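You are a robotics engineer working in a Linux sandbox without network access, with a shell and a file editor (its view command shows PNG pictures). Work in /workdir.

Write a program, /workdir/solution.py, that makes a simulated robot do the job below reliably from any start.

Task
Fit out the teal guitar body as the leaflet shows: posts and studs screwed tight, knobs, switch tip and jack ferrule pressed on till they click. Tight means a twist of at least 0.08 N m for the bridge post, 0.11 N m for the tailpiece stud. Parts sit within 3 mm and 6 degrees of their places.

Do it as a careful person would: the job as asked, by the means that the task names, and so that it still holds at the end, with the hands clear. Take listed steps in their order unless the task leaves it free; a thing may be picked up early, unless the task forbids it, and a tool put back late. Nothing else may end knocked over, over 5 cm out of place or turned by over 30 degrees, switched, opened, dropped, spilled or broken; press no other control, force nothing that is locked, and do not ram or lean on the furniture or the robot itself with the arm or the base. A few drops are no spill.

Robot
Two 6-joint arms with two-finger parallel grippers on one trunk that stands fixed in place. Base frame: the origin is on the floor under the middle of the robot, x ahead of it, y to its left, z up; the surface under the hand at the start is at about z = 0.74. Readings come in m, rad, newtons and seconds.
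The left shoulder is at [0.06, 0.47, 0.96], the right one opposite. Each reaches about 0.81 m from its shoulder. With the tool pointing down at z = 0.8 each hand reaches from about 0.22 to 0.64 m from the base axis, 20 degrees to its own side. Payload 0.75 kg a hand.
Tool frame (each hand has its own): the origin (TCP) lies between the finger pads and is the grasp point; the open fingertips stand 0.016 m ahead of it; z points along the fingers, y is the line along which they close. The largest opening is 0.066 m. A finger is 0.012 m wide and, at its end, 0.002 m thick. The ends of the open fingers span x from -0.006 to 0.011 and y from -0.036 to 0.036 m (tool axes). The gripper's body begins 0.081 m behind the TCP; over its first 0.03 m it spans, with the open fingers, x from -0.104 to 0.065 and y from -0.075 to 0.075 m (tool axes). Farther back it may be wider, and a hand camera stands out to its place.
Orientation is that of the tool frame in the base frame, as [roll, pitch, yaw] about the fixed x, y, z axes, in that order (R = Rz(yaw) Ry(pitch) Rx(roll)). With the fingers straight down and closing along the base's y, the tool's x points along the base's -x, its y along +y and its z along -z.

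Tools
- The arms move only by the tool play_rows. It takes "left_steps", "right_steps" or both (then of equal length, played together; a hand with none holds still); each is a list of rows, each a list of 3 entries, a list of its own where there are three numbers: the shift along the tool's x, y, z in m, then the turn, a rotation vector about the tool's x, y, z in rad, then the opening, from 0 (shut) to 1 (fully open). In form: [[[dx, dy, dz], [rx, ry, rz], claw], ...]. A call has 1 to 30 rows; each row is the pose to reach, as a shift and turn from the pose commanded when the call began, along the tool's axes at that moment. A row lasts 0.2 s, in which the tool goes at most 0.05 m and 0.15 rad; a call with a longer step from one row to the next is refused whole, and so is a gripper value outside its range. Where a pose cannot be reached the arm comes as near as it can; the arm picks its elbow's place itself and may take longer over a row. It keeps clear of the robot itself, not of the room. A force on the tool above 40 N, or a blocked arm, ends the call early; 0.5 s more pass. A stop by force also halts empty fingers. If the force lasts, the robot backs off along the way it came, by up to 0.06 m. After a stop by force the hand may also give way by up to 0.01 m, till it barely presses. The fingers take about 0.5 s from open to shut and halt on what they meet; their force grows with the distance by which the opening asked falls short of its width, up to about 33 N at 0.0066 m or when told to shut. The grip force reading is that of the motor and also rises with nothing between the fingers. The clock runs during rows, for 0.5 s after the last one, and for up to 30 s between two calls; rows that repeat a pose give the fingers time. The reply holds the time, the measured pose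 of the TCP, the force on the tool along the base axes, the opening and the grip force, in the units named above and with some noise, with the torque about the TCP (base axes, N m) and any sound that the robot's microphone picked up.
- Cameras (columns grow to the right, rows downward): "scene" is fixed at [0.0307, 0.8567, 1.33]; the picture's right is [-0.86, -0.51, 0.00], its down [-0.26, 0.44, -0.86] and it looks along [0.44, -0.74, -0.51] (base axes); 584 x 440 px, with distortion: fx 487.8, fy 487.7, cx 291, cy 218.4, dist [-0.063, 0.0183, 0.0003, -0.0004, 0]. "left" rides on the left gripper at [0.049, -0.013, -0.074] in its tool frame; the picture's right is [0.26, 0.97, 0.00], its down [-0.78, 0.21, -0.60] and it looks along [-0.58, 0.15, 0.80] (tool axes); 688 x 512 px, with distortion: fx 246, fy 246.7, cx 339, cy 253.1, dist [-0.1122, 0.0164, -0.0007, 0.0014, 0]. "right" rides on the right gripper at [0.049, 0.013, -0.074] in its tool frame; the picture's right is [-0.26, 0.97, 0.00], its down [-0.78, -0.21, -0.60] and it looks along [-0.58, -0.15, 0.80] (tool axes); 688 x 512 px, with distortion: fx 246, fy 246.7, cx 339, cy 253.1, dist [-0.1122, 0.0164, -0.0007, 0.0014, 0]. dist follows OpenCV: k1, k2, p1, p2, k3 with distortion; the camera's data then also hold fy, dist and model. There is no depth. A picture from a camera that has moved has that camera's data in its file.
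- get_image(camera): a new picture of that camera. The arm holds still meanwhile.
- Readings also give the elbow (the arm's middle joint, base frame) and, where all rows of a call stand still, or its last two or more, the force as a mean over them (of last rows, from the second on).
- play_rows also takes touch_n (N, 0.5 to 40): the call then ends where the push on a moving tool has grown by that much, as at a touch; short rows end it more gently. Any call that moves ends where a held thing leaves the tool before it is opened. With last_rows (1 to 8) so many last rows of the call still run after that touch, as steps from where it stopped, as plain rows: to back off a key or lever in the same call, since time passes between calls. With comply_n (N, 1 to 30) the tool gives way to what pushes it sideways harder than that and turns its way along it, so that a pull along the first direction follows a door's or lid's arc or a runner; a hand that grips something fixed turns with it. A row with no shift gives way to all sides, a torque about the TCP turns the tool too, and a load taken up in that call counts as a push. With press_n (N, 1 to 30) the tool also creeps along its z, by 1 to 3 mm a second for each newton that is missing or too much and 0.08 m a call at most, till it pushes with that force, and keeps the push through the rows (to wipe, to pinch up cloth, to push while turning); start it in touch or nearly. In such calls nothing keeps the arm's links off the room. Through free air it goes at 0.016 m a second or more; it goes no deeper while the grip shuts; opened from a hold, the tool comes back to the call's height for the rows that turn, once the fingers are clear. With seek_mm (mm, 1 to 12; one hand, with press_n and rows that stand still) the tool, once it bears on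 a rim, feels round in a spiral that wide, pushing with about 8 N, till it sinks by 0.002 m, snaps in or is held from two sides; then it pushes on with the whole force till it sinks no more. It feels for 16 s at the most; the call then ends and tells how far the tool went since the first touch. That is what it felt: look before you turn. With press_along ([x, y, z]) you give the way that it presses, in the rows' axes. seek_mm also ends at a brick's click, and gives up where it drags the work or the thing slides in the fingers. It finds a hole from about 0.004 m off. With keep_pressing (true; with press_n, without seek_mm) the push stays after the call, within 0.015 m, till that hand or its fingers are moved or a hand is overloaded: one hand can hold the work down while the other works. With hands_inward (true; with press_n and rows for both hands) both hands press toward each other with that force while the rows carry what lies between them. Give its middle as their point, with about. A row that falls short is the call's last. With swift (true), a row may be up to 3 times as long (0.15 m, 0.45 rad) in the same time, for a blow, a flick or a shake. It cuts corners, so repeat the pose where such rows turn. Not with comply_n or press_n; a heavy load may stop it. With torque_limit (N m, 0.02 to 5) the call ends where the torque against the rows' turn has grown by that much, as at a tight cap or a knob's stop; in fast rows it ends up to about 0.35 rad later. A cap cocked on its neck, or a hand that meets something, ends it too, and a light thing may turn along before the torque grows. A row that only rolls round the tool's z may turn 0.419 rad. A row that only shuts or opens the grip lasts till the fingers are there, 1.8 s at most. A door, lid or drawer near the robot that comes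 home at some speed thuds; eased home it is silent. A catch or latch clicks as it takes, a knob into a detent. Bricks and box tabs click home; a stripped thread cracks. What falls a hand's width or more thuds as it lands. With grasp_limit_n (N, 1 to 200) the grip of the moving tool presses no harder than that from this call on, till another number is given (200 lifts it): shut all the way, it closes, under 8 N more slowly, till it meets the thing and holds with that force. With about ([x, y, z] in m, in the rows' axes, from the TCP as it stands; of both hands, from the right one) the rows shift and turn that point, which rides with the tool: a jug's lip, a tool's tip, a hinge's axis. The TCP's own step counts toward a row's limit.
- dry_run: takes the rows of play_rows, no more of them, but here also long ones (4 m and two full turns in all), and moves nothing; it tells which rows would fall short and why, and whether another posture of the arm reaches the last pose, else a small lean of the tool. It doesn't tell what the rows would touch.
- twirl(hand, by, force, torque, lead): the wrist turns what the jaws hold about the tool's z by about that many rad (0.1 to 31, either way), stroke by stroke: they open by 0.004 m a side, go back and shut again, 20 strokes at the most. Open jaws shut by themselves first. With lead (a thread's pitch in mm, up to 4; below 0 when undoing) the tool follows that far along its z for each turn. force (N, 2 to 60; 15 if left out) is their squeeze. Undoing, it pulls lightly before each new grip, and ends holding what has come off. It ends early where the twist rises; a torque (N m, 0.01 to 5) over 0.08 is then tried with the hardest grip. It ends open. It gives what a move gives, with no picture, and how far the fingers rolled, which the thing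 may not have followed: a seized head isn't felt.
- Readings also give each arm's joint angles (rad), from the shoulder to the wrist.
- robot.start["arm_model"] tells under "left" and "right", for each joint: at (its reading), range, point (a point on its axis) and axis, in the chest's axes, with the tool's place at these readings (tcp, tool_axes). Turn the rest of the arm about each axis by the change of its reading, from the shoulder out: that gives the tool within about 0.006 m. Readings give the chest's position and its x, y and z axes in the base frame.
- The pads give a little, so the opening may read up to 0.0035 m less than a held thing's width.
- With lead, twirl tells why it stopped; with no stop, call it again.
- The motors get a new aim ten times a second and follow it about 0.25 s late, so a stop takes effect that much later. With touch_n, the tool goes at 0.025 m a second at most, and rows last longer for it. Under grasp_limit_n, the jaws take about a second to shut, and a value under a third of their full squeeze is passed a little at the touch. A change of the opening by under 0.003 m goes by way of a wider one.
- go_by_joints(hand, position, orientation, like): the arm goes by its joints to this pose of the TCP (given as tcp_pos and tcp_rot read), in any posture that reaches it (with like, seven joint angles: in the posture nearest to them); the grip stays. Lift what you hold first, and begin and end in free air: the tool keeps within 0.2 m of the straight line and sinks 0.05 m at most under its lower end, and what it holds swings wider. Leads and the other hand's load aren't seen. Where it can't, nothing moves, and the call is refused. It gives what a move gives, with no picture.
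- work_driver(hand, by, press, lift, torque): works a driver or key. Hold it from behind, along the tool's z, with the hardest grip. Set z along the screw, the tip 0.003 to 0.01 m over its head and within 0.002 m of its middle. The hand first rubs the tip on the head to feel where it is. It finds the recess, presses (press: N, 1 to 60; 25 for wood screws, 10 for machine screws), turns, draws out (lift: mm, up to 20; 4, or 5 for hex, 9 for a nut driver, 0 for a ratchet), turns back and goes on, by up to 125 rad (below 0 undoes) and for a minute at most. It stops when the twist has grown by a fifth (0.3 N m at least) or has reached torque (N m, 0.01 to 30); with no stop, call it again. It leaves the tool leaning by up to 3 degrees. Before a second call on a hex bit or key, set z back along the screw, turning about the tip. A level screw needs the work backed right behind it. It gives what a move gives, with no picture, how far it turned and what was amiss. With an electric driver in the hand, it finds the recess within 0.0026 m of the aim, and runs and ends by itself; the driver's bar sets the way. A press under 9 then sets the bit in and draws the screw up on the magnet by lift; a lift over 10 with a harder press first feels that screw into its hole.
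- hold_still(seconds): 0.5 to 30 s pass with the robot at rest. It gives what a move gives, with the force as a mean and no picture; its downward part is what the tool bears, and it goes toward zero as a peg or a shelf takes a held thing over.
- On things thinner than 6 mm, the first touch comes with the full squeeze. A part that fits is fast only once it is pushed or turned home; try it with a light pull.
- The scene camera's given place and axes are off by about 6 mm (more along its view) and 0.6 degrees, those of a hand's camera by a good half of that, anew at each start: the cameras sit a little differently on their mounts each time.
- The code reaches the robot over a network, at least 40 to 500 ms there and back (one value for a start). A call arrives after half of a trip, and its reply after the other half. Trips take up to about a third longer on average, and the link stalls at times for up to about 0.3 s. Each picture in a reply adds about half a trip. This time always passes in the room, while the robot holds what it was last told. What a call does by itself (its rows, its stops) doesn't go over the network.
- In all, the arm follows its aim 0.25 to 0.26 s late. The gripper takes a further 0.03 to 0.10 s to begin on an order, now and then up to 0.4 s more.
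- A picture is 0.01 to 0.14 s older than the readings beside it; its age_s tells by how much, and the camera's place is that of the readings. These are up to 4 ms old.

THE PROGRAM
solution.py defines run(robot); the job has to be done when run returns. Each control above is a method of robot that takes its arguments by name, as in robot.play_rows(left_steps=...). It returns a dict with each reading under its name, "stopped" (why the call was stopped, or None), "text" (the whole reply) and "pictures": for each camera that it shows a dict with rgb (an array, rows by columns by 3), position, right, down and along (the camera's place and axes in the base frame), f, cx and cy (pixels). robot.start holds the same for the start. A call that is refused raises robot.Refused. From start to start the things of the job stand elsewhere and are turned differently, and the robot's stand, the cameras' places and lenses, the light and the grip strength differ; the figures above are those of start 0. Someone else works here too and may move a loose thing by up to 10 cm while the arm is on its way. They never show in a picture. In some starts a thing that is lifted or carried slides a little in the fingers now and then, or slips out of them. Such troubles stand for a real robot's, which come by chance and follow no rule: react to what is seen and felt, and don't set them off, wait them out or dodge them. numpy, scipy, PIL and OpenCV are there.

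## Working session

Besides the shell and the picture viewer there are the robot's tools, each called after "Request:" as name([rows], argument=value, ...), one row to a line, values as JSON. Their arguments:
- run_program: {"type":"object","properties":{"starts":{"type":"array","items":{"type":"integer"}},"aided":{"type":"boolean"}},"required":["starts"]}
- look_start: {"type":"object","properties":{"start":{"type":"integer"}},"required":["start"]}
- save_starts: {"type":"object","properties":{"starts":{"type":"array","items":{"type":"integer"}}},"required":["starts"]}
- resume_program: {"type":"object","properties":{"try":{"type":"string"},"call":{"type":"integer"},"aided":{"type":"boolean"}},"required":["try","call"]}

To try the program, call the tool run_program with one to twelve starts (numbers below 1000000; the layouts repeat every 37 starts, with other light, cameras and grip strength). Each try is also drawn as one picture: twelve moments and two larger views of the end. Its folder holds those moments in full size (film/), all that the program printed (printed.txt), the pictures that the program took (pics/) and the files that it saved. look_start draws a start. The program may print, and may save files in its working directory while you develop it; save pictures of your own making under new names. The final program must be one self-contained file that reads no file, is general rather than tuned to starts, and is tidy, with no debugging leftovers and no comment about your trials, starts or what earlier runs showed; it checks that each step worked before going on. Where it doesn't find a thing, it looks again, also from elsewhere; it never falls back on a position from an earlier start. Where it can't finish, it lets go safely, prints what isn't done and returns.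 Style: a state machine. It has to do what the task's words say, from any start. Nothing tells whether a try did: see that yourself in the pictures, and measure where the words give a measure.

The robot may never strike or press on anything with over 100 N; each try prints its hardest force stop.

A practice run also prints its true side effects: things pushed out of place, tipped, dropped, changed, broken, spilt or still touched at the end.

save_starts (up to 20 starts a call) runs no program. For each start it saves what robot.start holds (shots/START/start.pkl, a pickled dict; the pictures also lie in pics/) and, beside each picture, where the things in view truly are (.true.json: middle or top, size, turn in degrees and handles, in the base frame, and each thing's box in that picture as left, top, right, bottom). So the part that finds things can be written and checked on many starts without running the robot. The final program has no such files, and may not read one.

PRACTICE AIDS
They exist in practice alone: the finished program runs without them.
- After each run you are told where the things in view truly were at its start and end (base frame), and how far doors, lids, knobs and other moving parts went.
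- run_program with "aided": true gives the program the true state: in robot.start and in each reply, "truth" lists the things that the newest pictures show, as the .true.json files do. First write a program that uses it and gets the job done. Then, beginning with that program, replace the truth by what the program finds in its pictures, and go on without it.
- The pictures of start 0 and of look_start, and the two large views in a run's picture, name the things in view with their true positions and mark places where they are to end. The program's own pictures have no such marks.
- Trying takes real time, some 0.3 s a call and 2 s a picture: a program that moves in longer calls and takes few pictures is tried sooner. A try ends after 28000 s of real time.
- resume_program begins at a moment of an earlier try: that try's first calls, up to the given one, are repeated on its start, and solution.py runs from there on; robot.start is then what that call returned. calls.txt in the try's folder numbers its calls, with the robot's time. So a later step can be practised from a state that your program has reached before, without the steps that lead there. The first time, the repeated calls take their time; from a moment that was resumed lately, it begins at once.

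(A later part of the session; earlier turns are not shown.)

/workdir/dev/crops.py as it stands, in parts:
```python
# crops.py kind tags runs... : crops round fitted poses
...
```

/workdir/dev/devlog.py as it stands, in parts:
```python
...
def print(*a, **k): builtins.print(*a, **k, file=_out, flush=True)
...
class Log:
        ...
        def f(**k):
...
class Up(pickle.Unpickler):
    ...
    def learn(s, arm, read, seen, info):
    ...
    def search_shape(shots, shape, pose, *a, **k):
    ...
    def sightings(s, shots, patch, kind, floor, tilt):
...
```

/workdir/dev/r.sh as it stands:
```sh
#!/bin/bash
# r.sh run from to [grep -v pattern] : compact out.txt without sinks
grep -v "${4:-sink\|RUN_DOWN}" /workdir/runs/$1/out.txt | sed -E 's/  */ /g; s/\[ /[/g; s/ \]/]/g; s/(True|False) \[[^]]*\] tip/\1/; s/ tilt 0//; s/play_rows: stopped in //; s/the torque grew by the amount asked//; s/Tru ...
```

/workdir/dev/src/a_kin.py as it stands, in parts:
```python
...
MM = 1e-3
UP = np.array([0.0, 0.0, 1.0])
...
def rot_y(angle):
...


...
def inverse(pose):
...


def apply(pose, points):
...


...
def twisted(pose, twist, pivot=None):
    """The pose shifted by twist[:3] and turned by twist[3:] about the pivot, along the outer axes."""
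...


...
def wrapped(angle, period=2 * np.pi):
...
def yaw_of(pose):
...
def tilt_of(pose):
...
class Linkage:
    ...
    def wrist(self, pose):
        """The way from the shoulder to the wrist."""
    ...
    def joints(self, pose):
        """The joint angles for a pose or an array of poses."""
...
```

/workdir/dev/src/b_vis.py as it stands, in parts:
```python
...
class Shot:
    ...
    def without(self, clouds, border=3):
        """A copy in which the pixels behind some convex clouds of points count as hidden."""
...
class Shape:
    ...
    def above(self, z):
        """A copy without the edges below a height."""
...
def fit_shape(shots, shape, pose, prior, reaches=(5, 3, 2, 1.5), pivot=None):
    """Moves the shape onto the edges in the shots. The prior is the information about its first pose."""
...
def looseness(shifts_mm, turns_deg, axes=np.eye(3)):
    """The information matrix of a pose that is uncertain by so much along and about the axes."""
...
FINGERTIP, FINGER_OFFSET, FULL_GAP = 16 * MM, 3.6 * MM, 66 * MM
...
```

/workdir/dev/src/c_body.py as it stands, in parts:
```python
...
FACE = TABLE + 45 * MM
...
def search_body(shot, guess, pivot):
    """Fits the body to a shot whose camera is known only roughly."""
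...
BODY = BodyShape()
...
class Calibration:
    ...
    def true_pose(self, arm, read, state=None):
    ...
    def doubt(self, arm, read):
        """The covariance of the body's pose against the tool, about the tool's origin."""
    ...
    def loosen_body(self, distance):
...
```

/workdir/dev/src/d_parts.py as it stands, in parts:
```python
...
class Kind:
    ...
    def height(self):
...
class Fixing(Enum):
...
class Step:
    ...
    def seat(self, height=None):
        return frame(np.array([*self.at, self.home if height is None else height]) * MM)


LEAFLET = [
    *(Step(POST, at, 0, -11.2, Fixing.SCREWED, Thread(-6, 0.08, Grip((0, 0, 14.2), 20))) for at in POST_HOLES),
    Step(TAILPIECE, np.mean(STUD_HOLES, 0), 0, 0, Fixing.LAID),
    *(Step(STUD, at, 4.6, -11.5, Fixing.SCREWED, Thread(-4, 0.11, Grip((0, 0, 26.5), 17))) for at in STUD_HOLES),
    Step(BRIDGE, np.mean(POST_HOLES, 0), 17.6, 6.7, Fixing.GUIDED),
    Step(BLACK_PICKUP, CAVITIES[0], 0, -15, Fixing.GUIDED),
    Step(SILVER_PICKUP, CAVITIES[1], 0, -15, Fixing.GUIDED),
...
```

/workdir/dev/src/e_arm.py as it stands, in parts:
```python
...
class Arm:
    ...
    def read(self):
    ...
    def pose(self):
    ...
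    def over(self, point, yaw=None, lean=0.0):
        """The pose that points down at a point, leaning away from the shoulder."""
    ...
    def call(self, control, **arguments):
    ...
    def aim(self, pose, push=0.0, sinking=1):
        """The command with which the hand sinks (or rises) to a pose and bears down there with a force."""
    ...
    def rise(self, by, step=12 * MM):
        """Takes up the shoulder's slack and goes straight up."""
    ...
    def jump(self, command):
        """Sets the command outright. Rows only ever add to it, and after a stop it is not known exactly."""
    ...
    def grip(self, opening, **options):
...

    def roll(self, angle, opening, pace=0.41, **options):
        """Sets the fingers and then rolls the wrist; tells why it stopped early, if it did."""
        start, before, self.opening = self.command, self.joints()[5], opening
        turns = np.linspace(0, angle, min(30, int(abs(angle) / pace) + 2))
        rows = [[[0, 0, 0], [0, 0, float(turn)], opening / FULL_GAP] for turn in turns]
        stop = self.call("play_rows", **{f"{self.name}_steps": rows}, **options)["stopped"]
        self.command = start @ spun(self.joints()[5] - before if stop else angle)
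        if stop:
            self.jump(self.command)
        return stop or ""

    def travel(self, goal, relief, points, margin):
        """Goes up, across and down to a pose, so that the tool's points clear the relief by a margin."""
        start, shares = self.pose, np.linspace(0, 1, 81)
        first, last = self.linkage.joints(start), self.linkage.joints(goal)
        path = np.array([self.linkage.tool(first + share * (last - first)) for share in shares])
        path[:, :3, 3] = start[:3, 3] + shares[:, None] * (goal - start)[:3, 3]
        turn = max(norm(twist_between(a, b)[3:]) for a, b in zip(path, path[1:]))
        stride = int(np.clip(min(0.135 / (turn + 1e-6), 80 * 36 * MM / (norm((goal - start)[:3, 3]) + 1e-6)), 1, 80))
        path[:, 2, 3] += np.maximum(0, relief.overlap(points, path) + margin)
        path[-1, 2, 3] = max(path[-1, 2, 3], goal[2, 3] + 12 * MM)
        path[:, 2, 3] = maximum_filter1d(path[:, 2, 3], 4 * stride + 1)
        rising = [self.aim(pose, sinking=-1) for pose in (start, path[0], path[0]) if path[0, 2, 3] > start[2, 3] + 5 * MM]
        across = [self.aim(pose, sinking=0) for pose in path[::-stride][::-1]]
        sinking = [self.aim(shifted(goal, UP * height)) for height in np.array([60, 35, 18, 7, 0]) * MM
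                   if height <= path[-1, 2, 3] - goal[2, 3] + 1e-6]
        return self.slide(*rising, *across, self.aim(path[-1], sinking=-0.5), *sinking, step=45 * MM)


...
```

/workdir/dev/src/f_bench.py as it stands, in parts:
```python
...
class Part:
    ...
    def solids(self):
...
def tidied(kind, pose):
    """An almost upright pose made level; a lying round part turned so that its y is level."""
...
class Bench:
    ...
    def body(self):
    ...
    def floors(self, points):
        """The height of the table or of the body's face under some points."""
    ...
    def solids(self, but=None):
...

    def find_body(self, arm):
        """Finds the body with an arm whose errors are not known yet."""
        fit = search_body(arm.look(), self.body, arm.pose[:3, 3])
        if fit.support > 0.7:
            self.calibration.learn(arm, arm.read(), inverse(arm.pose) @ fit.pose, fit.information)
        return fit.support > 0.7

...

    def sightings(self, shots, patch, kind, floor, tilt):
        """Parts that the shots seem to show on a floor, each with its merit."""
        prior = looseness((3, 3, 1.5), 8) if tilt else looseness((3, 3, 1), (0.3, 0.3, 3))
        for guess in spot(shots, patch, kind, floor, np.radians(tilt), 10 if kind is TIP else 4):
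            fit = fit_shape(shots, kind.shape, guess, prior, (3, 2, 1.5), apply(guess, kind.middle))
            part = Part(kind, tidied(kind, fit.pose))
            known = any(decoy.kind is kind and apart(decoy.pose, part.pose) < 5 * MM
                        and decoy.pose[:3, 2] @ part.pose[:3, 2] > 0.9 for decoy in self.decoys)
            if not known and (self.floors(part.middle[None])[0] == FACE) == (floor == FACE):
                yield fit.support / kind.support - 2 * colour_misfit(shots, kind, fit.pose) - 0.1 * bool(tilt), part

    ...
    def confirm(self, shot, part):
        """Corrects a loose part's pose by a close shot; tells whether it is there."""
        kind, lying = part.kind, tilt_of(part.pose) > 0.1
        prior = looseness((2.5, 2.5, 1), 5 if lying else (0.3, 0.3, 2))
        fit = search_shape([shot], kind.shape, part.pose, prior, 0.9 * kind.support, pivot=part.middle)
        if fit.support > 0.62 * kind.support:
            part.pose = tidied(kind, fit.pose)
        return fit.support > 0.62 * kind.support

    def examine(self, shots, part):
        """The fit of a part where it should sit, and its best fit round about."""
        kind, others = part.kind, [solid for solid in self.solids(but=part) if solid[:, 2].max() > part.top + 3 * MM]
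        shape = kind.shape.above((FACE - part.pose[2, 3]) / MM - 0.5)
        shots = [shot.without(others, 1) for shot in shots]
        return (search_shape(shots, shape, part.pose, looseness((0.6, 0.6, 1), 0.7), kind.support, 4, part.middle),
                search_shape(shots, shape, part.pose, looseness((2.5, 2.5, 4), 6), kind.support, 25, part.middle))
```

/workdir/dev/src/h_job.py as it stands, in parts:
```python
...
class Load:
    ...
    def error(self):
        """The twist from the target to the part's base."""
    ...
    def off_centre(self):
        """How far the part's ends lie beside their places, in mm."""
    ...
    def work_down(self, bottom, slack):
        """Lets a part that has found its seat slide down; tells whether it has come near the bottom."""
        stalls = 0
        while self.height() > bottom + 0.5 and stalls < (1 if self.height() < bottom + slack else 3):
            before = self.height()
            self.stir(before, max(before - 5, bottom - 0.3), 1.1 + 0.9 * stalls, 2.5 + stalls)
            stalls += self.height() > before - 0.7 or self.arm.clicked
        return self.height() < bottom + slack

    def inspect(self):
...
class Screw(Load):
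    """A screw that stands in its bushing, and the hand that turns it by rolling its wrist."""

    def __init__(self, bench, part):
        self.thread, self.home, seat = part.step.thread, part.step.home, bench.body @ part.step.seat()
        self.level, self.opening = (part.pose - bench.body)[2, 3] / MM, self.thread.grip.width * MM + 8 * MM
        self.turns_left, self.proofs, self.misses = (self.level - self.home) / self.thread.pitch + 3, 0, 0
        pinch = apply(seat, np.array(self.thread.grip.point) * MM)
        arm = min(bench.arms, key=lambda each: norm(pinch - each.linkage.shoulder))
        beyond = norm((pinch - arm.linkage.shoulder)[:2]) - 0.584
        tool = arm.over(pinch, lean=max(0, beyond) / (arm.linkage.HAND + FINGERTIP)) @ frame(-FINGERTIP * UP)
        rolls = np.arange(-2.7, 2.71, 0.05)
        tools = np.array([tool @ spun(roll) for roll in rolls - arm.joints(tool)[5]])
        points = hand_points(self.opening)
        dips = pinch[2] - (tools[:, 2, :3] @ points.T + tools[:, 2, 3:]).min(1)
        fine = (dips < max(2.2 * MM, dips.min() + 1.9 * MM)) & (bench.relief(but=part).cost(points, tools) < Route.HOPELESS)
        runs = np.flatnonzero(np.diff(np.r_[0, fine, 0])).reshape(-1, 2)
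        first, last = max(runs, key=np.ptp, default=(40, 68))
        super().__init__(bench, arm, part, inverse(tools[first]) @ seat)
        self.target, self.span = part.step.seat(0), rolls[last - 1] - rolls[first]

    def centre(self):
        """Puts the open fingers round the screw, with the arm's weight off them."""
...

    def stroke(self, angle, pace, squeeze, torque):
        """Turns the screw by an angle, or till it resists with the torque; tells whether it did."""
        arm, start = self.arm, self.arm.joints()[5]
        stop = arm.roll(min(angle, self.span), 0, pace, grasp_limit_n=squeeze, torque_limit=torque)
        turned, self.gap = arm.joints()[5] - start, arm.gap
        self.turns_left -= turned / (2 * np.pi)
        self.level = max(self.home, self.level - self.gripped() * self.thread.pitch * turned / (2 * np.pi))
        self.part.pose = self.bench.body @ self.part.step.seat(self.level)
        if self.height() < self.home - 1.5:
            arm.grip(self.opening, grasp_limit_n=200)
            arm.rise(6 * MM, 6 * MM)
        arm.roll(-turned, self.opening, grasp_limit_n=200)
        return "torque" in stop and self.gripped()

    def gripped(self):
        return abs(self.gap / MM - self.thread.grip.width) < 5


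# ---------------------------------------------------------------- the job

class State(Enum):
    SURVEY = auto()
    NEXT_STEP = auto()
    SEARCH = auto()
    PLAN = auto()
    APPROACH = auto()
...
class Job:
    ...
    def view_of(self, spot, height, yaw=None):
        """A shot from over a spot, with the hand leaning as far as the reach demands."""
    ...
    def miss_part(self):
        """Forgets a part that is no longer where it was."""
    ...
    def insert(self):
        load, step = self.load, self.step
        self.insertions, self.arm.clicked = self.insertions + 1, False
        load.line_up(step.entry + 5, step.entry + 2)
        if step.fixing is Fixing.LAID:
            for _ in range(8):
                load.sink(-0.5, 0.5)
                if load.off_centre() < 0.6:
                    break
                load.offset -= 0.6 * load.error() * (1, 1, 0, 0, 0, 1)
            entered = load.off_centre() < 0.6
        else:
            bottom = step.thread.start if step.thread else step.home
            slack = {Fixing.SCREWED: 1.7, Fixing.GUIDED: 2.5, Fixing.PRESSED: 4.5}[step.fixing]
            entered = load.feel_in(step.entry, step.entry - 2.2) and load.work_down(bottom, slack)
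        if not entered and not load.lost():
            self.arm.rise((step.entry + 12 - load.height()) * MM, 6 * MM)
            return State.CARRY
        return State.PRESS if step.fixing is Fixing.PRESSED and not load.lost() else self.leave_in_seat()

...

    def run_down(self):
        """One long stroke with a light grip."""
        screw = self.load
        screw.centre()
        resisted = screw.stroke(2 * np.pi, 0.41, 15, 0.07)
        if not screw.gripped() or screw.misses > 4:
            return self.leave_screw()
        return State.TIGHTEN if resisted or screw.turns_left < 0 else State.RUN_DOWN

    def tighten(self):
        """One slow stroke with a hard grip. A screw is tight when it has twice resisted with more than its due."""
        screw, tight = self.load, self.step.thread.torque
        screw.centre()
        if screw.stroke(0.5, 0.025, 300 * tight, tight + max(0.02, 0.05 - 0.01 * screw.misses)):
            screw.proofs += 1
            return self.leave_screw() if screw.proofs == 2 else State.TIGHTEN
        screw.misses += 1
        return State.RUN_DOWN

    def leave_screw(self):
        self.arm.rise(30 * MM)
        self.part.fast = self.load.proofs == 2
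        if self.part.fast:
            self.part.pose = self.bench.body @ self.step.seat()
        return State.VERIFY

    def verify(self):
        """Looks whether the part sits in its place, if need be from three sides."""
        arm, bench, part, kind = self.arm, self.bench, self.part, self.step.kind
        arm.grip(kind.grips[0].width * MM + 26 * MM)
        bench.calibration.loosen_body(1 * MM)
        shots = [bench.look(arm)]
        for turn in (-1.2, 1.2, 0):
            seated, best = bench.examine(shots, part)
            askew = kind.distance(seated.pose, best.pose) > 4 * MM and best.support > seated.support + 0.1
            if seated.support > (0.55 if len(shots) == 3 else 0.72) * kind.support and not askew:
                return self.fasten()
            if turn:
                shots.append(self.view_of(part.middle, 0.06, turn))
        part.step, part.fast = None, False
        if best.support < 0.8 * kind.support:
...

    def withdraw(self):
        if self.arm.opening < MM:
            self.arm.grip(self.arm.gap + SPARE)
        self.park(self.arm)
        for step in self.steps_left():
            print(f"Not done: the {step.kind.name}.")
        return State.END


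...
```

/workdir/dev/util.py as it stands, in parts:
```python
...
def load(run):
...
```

```bash
cd /workdir/dev && cat > ed.py <<'E'
class F:
    def __init__(s,n):
        import glob; s.p=glob.glob('/workdir/dev/src/%s*.py'%n)[0] if len(n)==1 else n; s.s=open(s.p).read()
    def sub(s,a,b):
        assert s.s.count(a)>=1,a
        s.s=s.s.replace(a,b); return s
    def cut(s,a,z,b):
        i=s.s.index(a); j=s.s.index(z,i) if z else len(s.s); s.s=s.s[:i]+b+s.s[j:]; return s
    def __enter__(s): return s
    def __exit__(s,t,*a):
        if t is None: open(s.p,'w').write(s.s)
E
python3 - <<'E'
from ed import F
with F('e') as f:
    f.cut('    def roll(self','    def travel(self','''    def roll(self, angle, axis, opening, pace, **options):
        """Sets the fingers and turns them about a line through the wrist; tells why it stopped early, if it did."""
        def turned(by):
            return twisted(np.eye(4), np.r_[0, 0, 0, by * axis], -self.linkage.HAND * UP)
        before, self.opening = self.joints()[5], opening
        turns = np.linspace(0, angle, min(30, int(abs(angle) / pace) + 2))
        rows = [[turned(by)[:3, 3].round(7).tolist(), (by * axis).tolist(), opening / FULL_GAP] for by in turns]
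        stop = self.call("play_rows", **{f"{self.name}_steps": rows}, **options)["stopped"] or ""
        self.command = self.command @ turned(self.joints()[5] - before if stop else angle)
        if stop:
            self.jump(self.command if "torque" in stop else self.aim(self.pose, sinking=0))
        return stop

''')
with F('d') as f:
    f.sub('4.6, -11.5, Fixing.SCREWED','4.6, -11.8, Fixing.SCREWED')
    f.sub('''self.home if height is None else height]) * MM)
''','''self.home if height is None else height]) * MM)

    def standing(self, pose):
        """How many mm over its home the part stands at a pose in the body's frame; infinite if it is off its seat."""
        kind = self.kind
        x, y, z = (apply(pose, kind.middle) - apply(self.seat(), kind.middle)) / MM
        turn = abs(wrapped(yaw_of(pose), kind.period)) if kind.period else 0
        return z if np.hypot(x, y) < 2.6 and tilt_of(pose) < 0.1 and turn < 0.06 and z > -4 else np.inf
''')
with F('f') as f:
    f.cut('    def find_body(self','    def sightings(self','''    def learn(self, arm, fit):
        """Improves the calibration by a fit of the body. All that was placed by means of the old one moves along."""
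        old, new = copy(self.calibration), self.calibration
        new.learn(arm, arm.read(), inverse(arm.pose) @ fit.pose, fit.information)

        def drift(point):
            if self.floors(point[None])[0] == FACE:
                return new.body() @ inverse(old.body())
            seer = self.arms[int(point[1] < 0)]
            tool = seer.over(np.array([min(point[0], 0.56), point[1], 0.9]))
            change = new.true_pose(seer, tool) @ inverse(old.true_pose(seer, tool))
            return twisted(np.eye(4), np.r_[(apply(change, point) - point)[:2], 0, 0, 0, yaw_of(change)], point)

        for part in self.parts + self.decoys:
            part.pose = drift(part.middle) @ part.pose
        self.fixtures = [apply(drift(solid.mean(0)), solid) for solid in self.fixtures]

    def find_body(self, arm):
        """Finds the body with an arm whose errors are not known yet."""
        fit = search_body(arm.look(), self.body, arm.pose[:3, 3])
        if fit.support > 0.7:
            self.learn(arm, fit)
        return fit.support > 0.7

    def look(self, arm, reaches=(4, 2.5, 1.5, 1.5)):
        """Takes a shot, and improves the calibration by what it shows of the body, which may have been nudged."""
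        shot, pivot = arm.look(), arm.pose[:3, 3]
        clear = shot.without([solid for solid in self.solids() if solid[:, 2].max() > FACE])
        prior = np.linalg.inv(25 * self.calibration.doubt(arm, arm.read()))
        fit = fit_shape([clear], BODY, self.body, prior, reaches, pivot)
        if fit.support < 0.65 and fit.length > 200:
            nudged = search_shape([clear], BODY, self.body, looseness((5, 5, 0.3), (0.1, 0.1, 1.5)), 0.75, 20)
            if nudged.support > max(0.65, fit.support + 0.2):
                self.calibration.loosen_body(5 * MM)
                fit = fit_shape([clear], BODY, nudged.pose, prior, reaches, pivot)
        if fit.support > 0.65 and fit.length > 200:
            self.learn(arm, fit)
            shot.camera = arm.pose @ arm.mount
        return shot

''')
    f.sub('looseness((2.5, 2.5, 1), 5 if lying','looseness((3, 3, 1), 5 if lying').sub('0.9 * kind.support, pivot=part.middle)','0.85 * kind.support, 20, part.middle)')
    f.cut('    def examine(self',None,'''    def examine(self, shots, part):
        """The fit of a part where it should sit, unless there is a clearly better one round about."""
        kind, others = part.kind, [solid for solid in self.solids(but=part) if solid[:, 2].max() > part.top + 3 * MM]
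        shape = kind.shape.above((FACE - part.pose[2, 3]) / MM - 0.5)
        shots = [shot.without(others, 1) for shot in shots]
        seated = search_shape(shots, shape, part.pose, looseness((0.6, 0.6, 1), 0.7), kind.support, 4, part.middle)
        best = search_shape(shots, shape, part.pose, looseness((2.5, 2.5, 4), 6), kind.support, 25, part.middle)
        return best if best.support > seated.support + 0.1 else seated


''')
with F('h') as f:
    f.sub('''            stalls += self.height() > before - 0.7 or self.arm.clicked
        return self.height() < bottom + slack''','''            stalls += self.height() > before - 0.7 or self.arm.clicked
            self.offset -= 0.4 * self.error() * (1, 1, 0, 0, 0, 1)
        return self.arm.clicked or self.height() < bottom + slack and self.off_centre() < 3''')
    f.sub('''        while self.height() > bottom + 0.5 and stalls < (1 if self.height() < bottom + slack else 3):
''','''        while not self.arm.clicked and self.height() > bottom + 0.5 and stalls < (1 if self.height() < bottom + slack else 3):
''').sub(' - 0.7 or self.arm.clicked',' - 0.7')
    f.sub('''        self.turns_left, self.proofs, self.misses = (self.level - self.home) / self.thread.pitch + 3, 0, 0
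''','''        self.angle_left, self.proofs, self.misses = 2 * np.pi * (self.level - self.home) / self.thread.pitch, 0, 0
''')
    f.sub('''rolls[last - 1] - rolls[first]
''','''rolls[last - 1] - rolls[first]
        self.on_axis = self.hold
''')
    f.cut('    def stroke(self','    def gripped(self','''    def stroke(self, angle, pace, squeeze, torque):
        """Turns the screw by an angle, or till it resists with the torque; tells whether it did.

        Only a plain roll can be brisk, but its axis runs near the edge of the pads, which would walk off
        a tight screw. A slow stroke therefore turns about the line from the wrist to the middle of the pads.
        """
        arm, brisk = self.arm, pace == self.BRISK
        slant = 0 if brisk else FINGER_OFFSET / (arm.linkage.HAND + FINGERTIP)
        self.hold, axis = twisted(self.on_axis, np.eye(6)[4] * slant, -arm.linkage.HAND * UP), rot_y(slant) @ UP
        self.centre()
        start = arm.joints()[5]
        stop = arm.roll(min(angle, self.span), axis, 0, pace, grasp_limit_n=squeeze, torque_limit=torque)
        turned, self.gap = arm.joints()[5] - start, arm.gap
        if not self.gripped():
            return False
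        self.angle_left -= turned
        self.level = self.home + max(0, self.angle_left) / (2 * np.pi) * self.thread.pitch
        self.part.pose = self.bench.body @ self.part.step.seat(self.level)
        if self.height() < self.home - 1.5:
            arm.grip(self.opening, grasp_limit_n=200)
            arm.rise(6 * MM, 6 * MM)
        arm.roll(-turned, axis, self.opening, max(pace, 0.145), grasp_limit_n=200)
        return "torque" in stop

''')
    f.sub('''by rolling its wrist."""
''','''by rolling its wrist."""

    BRISK, STEADY, SLOW = 0.41, 0.1, 0.025      # rad in a row
''')
    f.cut('    def run_down(self','    def withdraw(self','''    def run_down(self):
        """One long stroke with a light grip: brisk while the screw is surely far from home."""
        screw = self.load
        if screw.angle_left > 4.5 and not (screw.misses or self.fastenings):
            resisted = screw.stroke(screw.angle_left - 3.2, Screw.BRISK, 13, 0.07)
        else:
            resisted = screw.stroke(2.85, Screw.STEADY, 16, 0.07)
        if not screw.gripped() or screw.misses > 4:
            return self.leave_screw()
        return State.TIGHTEN if resisted or screw.angle_left < -15 else State.RUN_DOWN

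    def tighten(self):
        """One slow stroke with a hard grip. A screw is tight when it has twice resisted with more than its due."""
        screw, tight = self.load, self.step.thread.torque
        if screw.stroke(0.6, Screw.SLOW, 300 * tight, tight + max(0.02, 0.05 - 0.01 * screw.misses)):
            screw.proofs += 1
            return self.leave_screw() if screw.proofs == 2 else State.TIGHTEN
        screw.misses += 1
        return State.RUN_DOWN if screw.gripped() else self.leave_screw()

    def leave_screw(self):
        self.arm.grip(self.arm.gap + 4 * MM, grasp_limit_n=200)
        self.arm.rise(30 * MM)
        self.part.fast = self.load.proofs == 2
        if self.part.fast:
            self.part.pose = self.bench.body @ self.step.seat()
        return State.VERIFY

    def verify(self):
        """Looks whether the part sits in its place, if need be from three sides."""
        arm, bench, part, step, kind = self.arm, self.bench, self.part, self.step, self.step.kind
        highest = 2.7 + (step.thread.start - step.home if step.thread else 0 if part.fast else 3)
        arm.grip(kind.grips[0].width * MM + 26 * MM)
        bench.calibration.loosen_body(1 * MM)
        shots = [bench.look(arm)]
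        for turn in (-1.2, 1.2, None):
            fit = bench.examine(shots, part)
            standing = step.standing(inverse(bench.body) @ fit.pose)
            if fit.support > (0.72 if turn else 0.55) * kind.support and standing < highest:
                if step.thread and abs(fit.pose - part.pose)[2, 3] > 3 * MM:
                    part.pose, part.fast = bench.body @ step.seat(step.home + max(standing, 0)), False
                return self.fasten()
            if turn:
                shots.append(self.view_of(part.middle, 0.06, turn))
        part.step, part.fast = None, False
        if fit.support < 0.8 * kind.support:
            return self.miss_part()
        part.pose = tidied(kind, fit.pose)
        return State.PLAN

    def fasten(self):
        """Goes on from a part that sits in its place."""
        part, step = self.part, self.step
        newly, part.step, self.fastenings = part.step is None, step, self.fastenings + 1
        if part.fast or newly and step.thread:
            return State.NEXT_STEP
        if self.fastenings > self.MOST_FASTENINGS:
            print(f"The {step.kind.name} is in its place but could not be made fast.")
            return State.WITHDRAW
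        return State.REACH_SCREW if step.thread else State.PUSH_HOME

''')
    f.sub('Fixing.SCREWED: 1.7','Fixing.SCREWED: 1.3')
E
for r in 017_start4 017_start3 017_start1; do grep -B1 " VERIFY #" ../runs/$r/out.txt | grep "stir\|sink" | tr -s ' ' | sed 's/\[ /[/g; s/ \]/]/g; s/ F.*//' | tr '\n' ';'; echo; done; ./r.sh 017_start4 1 300 'RUN_DOWN\|cal#' | sed -n '/STEP 1/,/INSERT/p'
```

```text
 stir[0. -2.7 1.1 1.] [-0.1 0. -5.6 0.1]; stir[-4.8 -6.3 1.1 2.5] [0.1 -0.1 -6.3 0.1]; sink[-0.5 0.5] [-0.5 -0.1 -1. -0.]; stir[-0.5 -4.3 1.1 2.5] [0.2 0.2 -5. 0.1]; stir[-3.3 -4.3 1.1 2.5] [-0.3 -0.1 -3.3 0.2]; stir[13. 8. 1.1 2.5] [-0.2 0.8 5.8 0.2]; stir[-13.9 -15.3 1.1 2.5] [1.2 0.3 -14.1 -0.2]; stir[-13.1 -15.3 1.1 2.5] [0.1 -0.2 -13.4 0.2]; stir[1.2 -0.3 1.1 2.5] [0.4 0.1 -0.3 0.2]; stir[3.4 -0.3 1.1 2.5] [-0.9 -0.6 -0.3 -0.2]; stir[2.1 -0.3 1.1 2.5] [0.5 -0.1 2.1 0.1]; sink[-12. 6.] [-1.1 0.1 -12.3 -0.1]; stir[3.9 1.2 1.1 1.] [0.6 -0.3 -0.4 -0.1];
 stir[-4.6 -6.3 1.1 2.5] [-1.2 0.7 -6. 0.4]; stir[-4.8 -6.3 1.1 2.5] [-0.3 -0.6 -6.5 0.]; sink[-0.5 0.5] [0.1 -0. -1. 0.3]; stir[-1.7 -4.3 2.9 4.5] [3.7 0.6 -2.6 0.4]; stir[-1. -4.3 1.1 2.5] [-0.3 0.6 -4.4 0.1]; stir[-0.1 -4.3 1.1 2.5] [0.4 -0. -3.9 0.1]; stir[17.8 15.1 1.1 1.] [-0.6 -0.7 5.7 0.]; stir[-12.6 -15.3 1.1 2.5] [1.2 -0.1 -12.7 0.]; stir[-12.4 -15.3 1.1 2.5] [1.3 -0.9 -15.7 -0.2]; stir[2.7 -0.3 1.1 2.5] [-0.1 0. 0.3 0.1]; stir[3.7 -0.3 1.1 2.5] [0.1 0.1 -0.3 0.4]; stir[1.3 -0.3 1.1 2.5] [-0.7 -0.5 1.4 0.2]; sink[-12.7 6.] [0.5 -0.3 -13.1 -0.]; stir[3.9 1.2 1.1 1.] [0.3 -0.7 -0.3 0.2];
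 stir[-2.2 -2.7 1.9 2.] [0.3 0.2 -7. 0.1]; stir[-2.2 -2.7 3.5 3.] [-1.4 -2.5 -6.1 0.]; sink[-0.5 0.5] [0.4 -0. -1.8 0.3]; stir[-3.4 -4.3 1.1 2.5] [-0.4 -0.1 -3.4 0.1]; stir[-0.6 -4.3 1.1 2.5] [0.7 0. -3.8 -0.4]; stir[4.6 1.9 1.1 1.] [0.8 1.7 -12.6 0.3]; stir[4.6 1.9 1.1 1.] [0.8 0.9 -10.4 -0.3];
STEP 1 bridge post #74 t113
 PLAN #74 t113
 plan right cost 2.3 gcost 0.0 lean 20 seats 1 [1. 0. 14.2] places 11
 APPROACH #76 t117
 travel#77 [-2. -0.2 -0.8] gap 43.2
 fit#78 0.85 [0.4 1.4 -0.5 0.1 -0. 0.]
 TAKE #78 t122
 sink[9.] [1.2 0.9 9.8 0.4] F [1 0 3]
 sink[4.] [-0.3 0.1 4.2 0.1] F [0 0 4]
 sink[0.2] [-0.2 0.5 0.5 -0.] F [0 0 3]
 settled#81 
 gap 18.6 26.9
 CARRY #82 t127
 dest 0 [420.4 81.8 774.] lean 20 cost 1.3 + 0.0 stretch 0.590
 travel#83 [0.6 -0.5 -1.2] gap 18.6
 fit#84 0.75 [0.8 1.2 -0.7 3.1 -2.1 0.4]
 inspect  [-1.5 -0.2 1.1 0.1 -3.8 -0.1]
 dest 4 [367.4 32. 785.] lean 17 cost 0.5 + 4.0 stretch 0.533
 travel#85 [-0.6 -1.1 -1.8] gap 18.6
 fit#86 0.74 [0.4 0.5 -0.4 0.4 -0.4 0.2]
 inspect  [-0. -0. 0. 0. -0. -0.3]
 SET_DOWN #86 t134
 sink[5.] [-0.7 -0.3 5. -0.1] F [-2 -4 1]
 sink[2.] [-0.4 -0.4 3.2 -0.1] F [-1 -2 2]
 sink[-0.7] [-0.6 -0.5 -1.8 -0.1] F [-3 -6 2]
 PLAN #92 t141
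 plan left cost 0.0 gcost 0.0 lean 0 seats 1 [0. 0. 12.5] places 11
 APPROACH #94 t144
 travel#95 [0.3 0.1 -1.5] gap 43.2
 fit#96 0.90 [-1.4 -0.7 -0.6 0. 0. -0.]
 TAKE #96 t148
 sink[9.] [2. -1.4 11.7 0.1] F [0 -1 2]
 sink[4.] [0.3 -1.3 5.9 0.] F [1 -2 3]
 sink[0.2] [-1.1 1.1 -0.9 0.] F [1 0 2]
 sink[0.2] [-1.2 1.2 -1.3 0.] F [-3 4 2]
 sink[0.2] [0.5 -1.1 0.7 -0.1] F [-1 0 2]
 sink[0.2] [0.5 -1.2 0.5 -0.1] F [0 -1 3]
 sink[0.2] [-1.1 1.4 -1.6 -0.1] F [-4 6 2]
 sink[0.2] [0.4 -0.6 1.8 -0.1] F [2 -2 3]
 sink[0.2] [0.3 -0.4 1.4 -0.1] F [0 -2 3]
 sink[0.2] [0.1 -0.2 1.2 -0.1] F [-1 0 2]
 sink[0.2] [-1.6 2.7 -4.1 -0.1] F [-6 8 1]
 settled#109 False
 gap 18.6 27.2
 CARRY #110 t165
 dest 8 [391.1 296. 740.] lean 1 cost 0.0 + 4.0 stretch 0.378
 travel#111 [-1.9 0.8 -2.] gap 18.6
 fit#112 0.70 [0.5 -0.2 -0.8 -0.2 0. 0.1]
 inspect  [-0.2 0.1 0.1 0. 0. -0.1]
 SET_DOWN #112 t169
 sink[5.] [2. -0.7 6.5 0.3] F [1 0 2]
 sink[2.] [0.6 -0.1 2. -0.1] F [1 0 3]
 sink[-0.7] [0.6 -0. 0. -0.1] F [1 0 4]
 PLAN #118 t176
 plan left cost 0.0 gcost 0.0 lean 0 seats 1 [0. 0. 12.5] places 11
 APPROACH #118 t176
 travel#119 [-1.1 -0.1 -1.] gap 42.7
 fit#120 0.79 [0.1 0.2 -1.2 0. 0.1 -0.]
 TAKE #120 t178
 sink[9.] [2.3 -1. 10.7 0.1] F [1 0 3]
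 sink[4.] [-0.1 0.2 3.8 -0.3] F [-2 1 3]
 sink[0.2] [-1. 0.8 0. -0.3] F [-1 0 2]
 sink[0.2] [0.6 -0.2 -0. 0.4] F [0 0 3]
 settled#124 
 gap 18.6 26.7
 CARRY #125 t184
 dest 0 [420. 81.6 773.9] lean 0 cost 0.0 + 0.0 stretch 0.536
 travel#126 [1.4 -0.7 0.5] gap 18.6
 fit#127 0.71 [0. 0.1 2.2 -1.9 -1.9 -0.]
 inspect  [-0.2 -0.1 -2.3 0.1 -2.7 -0.]
 dest 0 [420. 81.6 773.9] lean 3 cost 0.0 + 0.0 stretch 0.546
 travel#128 [1.4 -0.3 0.2] gap 18.6
 fit#129 0.73 [-0.1 0. -0.1 0. 0.4 -0.1]
 inspect  [0. 0.1 0. 0. 0. 0.1]
 INSERT #129 t190
STEP 1 bridge post #187 t298
 REACH_SCREW #187 t298
 travel#188 [-0.4 2.7 -2.9] gap 28.4
 sink[3.] [1.3 -2.5 6.6 -0.2] F [2 -1 3]
 sink[-2.] [-0.4 -0.6 -2.1 -0.2] F [-3 2 2]
 sink[-5.3] [-0.1 -0.3 -3.7 0.1] F [1 -1 3]
 sink[-5.3] [-0.2 0. -5.4 0.1] F [2 -1 3]
 settled#193 
 sink[-6. -3.] [-0.2 0.5 -6.4 0.] F [-2 2 1]
 roll#195 5.40  [-0.5 0.1 -1.5] lvl -6.0 gap 18.6 lag 4.6 T 0.00 Fz 1 yaw 29 foot 777
 roll#196 -5.39  [-0. 0.3 -0.6] lvl -7.1 gap 27.5 lag -10.2 T -0.04 Fz 0 yaw 29 foot 777
 roll#197 5.40  [-0.2 0. -1.5] lvl -7.1 gap 18.6 lag 3.7 T -0.02 Fz 1 yaw 81 foot 776
 roll#198 -5.38  [-0.6 0.5 -0.4] lvl -8.1 gap 27.5 lag -9.2 T 0.02 Fz 0 yaw 81 foot 776
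 roll#199 5.40  [-0.5 0. -1.3] lvl -8.1 gap 18.6 lag 7.8 T 0.02 Fz 0 yaw 139 foot 775
 roll#200 -5.38  [-1.1 1.4 -0.9] lvl -9.2 gap 28.6 lag -7.6 T 0.04 Fz 1 yaw 139 foot 775
 sink[-8.5] [-0.7 0.6 -9.9 -0.5] F [-2 2 1]
 sink[-8.5] [-0.4 1.1 -8.6 0.4] F [-1 1 3]
 sink[-8.5] [0.6 0.1 -9.3 0.4] F [-1 -1 3]
 settled#204 
 sink[-9.2 -3.] [0.5 0.2 -9.4 -0.1] F [-6 6 1]
 roll#206 5.40  [-0.2 0.1 -1.1] lvl -9.2 gap 18.9 lag 13.2 T 0.06 Fz 0 yaw -168 foot 774
 roll#207 -5.39  [0.6 -0.5 -0.1] lvl -10.3 gap 27.8 lag -10.3 T -0.02 Fz 0 yaw -168 foot 774
 !#208 row 12 (left hand): ;M
 roll#209 5.40 False [0.1 1.6 -0.7] lvl -10.3 gap 18.6 lag -7.0 T -0.01 Fz 1 yaw 3 foot 773
 roll#210 -3.57  [0.9 0.2 -0.] lvl -11.0 gap 27.5 lag -7.0 T 0.00 Fz 0 yaw 3 foot 773
 TIGHTEN #210 t357
 !#211 row 15 (left hand): ;M
 roll#212 0.50 False [-0.1 -0.5 -0.2] lvl -11.0 gap 18.4 lag -6.4 T -0.05 Fz 0 yaw -13 foot 773
 roll#213 -0.28  [-0.2 0.4 -0.1] lvl -11.0 gap 28.4 lag -4.0 T 0.05 Fz 0 yaw -13 foot 773
 TIGHTEN #213 t364
 !#214 row 22 (left hand): ;M
 roll#215 0.50 False [-0.4 -0.7 -0.2] lvl -11.0 gap 18.4 lag -3.6 T -0.01 Fz 0 yaw -21 foot 773
 roll#216 -0.42  [-0.6 -0.2 -0.1] lvl -11.0 gap 28.4 lag -5.0 T 0.05 Fz 0 yaw -21 foot 773
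 VERIFY #217 t376
 fit#219 0.89 [0.1 0.1 -0.4 -0.1 -0.2 0.]
 fit#219 0.89 [0.2 0.1 -0.4 -0.1 -0.4 0.]
STEP 2 tailpiece #219 t377
 PLAN #219 t377
 plan right cost 4.4 gcost 0.0 lean 8 seats 1 [0. 0.4 3.2] places 31
 APPROACH #221 t382
 travel#222 [1.8 0.2 1.] gap 41.6
 fit#223 0.67 [1.2 -0.6 -0.9 -0. -0.6 0.4]
 TAKE #223 t386
 sink[9.] [-1.3 -0.3 8.4 -0.4] F [-6 1 2]
 sink[4.] [1.2 -0.5 4.7 -0.1] F [-2 1 2]
 sink[0.2] [0.8 -0.7 1.3 -0.1] F [3 0 2]
 sink[0.2] [0.2 -0.3 -0.6 -0.] F [-8 0 3]
 settled#227 
 gap 17.5 26.6
 CARRY #228 t391
 dest 27 [303. -40. 740.] lean 8 cost 0.1 + 4.2 stretch 0.466
 travel#229 [-1.1 -0.5 -0.8] gap 17.5
 fit#230 0.64 [0.8 0.6 -1.2 0.8 -1.7 0.4]
 inspect  [-0.9 -0.3 -0.1 -0. -0.5 0.5]
 SET_DOWN #230 t397
 sink[5.] [0.8 -0.6 4.7 -0.3] F [-1 -1 2]
 sink[2.] [1.2 0.3 2.1 0.2] F [0 0 2]
 sink[-0.7] [0.2 0.5 -0.1 -0.2] F [-2 -4 4]
 PLAN #236 t404
 plan left cost 0.2 gcost 0.0 lean 0 seats 1 [0. 0. 2.5] places 31
 APPROACH #238 t407
 travel#239 [-0.5 0.9 -2.6] gap 42.4
 fit#240 0.67 [-0. -1.7 -0.1 -0.9 0.1 -0.1]
 TAKE #240 t412
 sink[9.] [0.7 0.5 8.8 0.] F [-3 4 3]
 sink[4.] [1.6 -1.7 6.8 0.1] F [0 0 3]
 sink[0.2] [-0.2 -0.2 0.9 0.1] F [1 -2 1]
 settled#243 
 gap 17.5 27.0
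 CARRY #244 t417
 dest 0 [456.5 130.3 784.9] lean 0 cost 0.1 + 0.0 stretch 0.526
 travel#245 [-1.7 0.8 -2.2] gap 17.5
 fit#246 0.58 [-0.2 0.2 -0.7 1. -1.6 -0.1]
 inspect  [-0.2 0.6 -0.2 -0.2 -0.8 -0.]
 INSERT #246 t423
```

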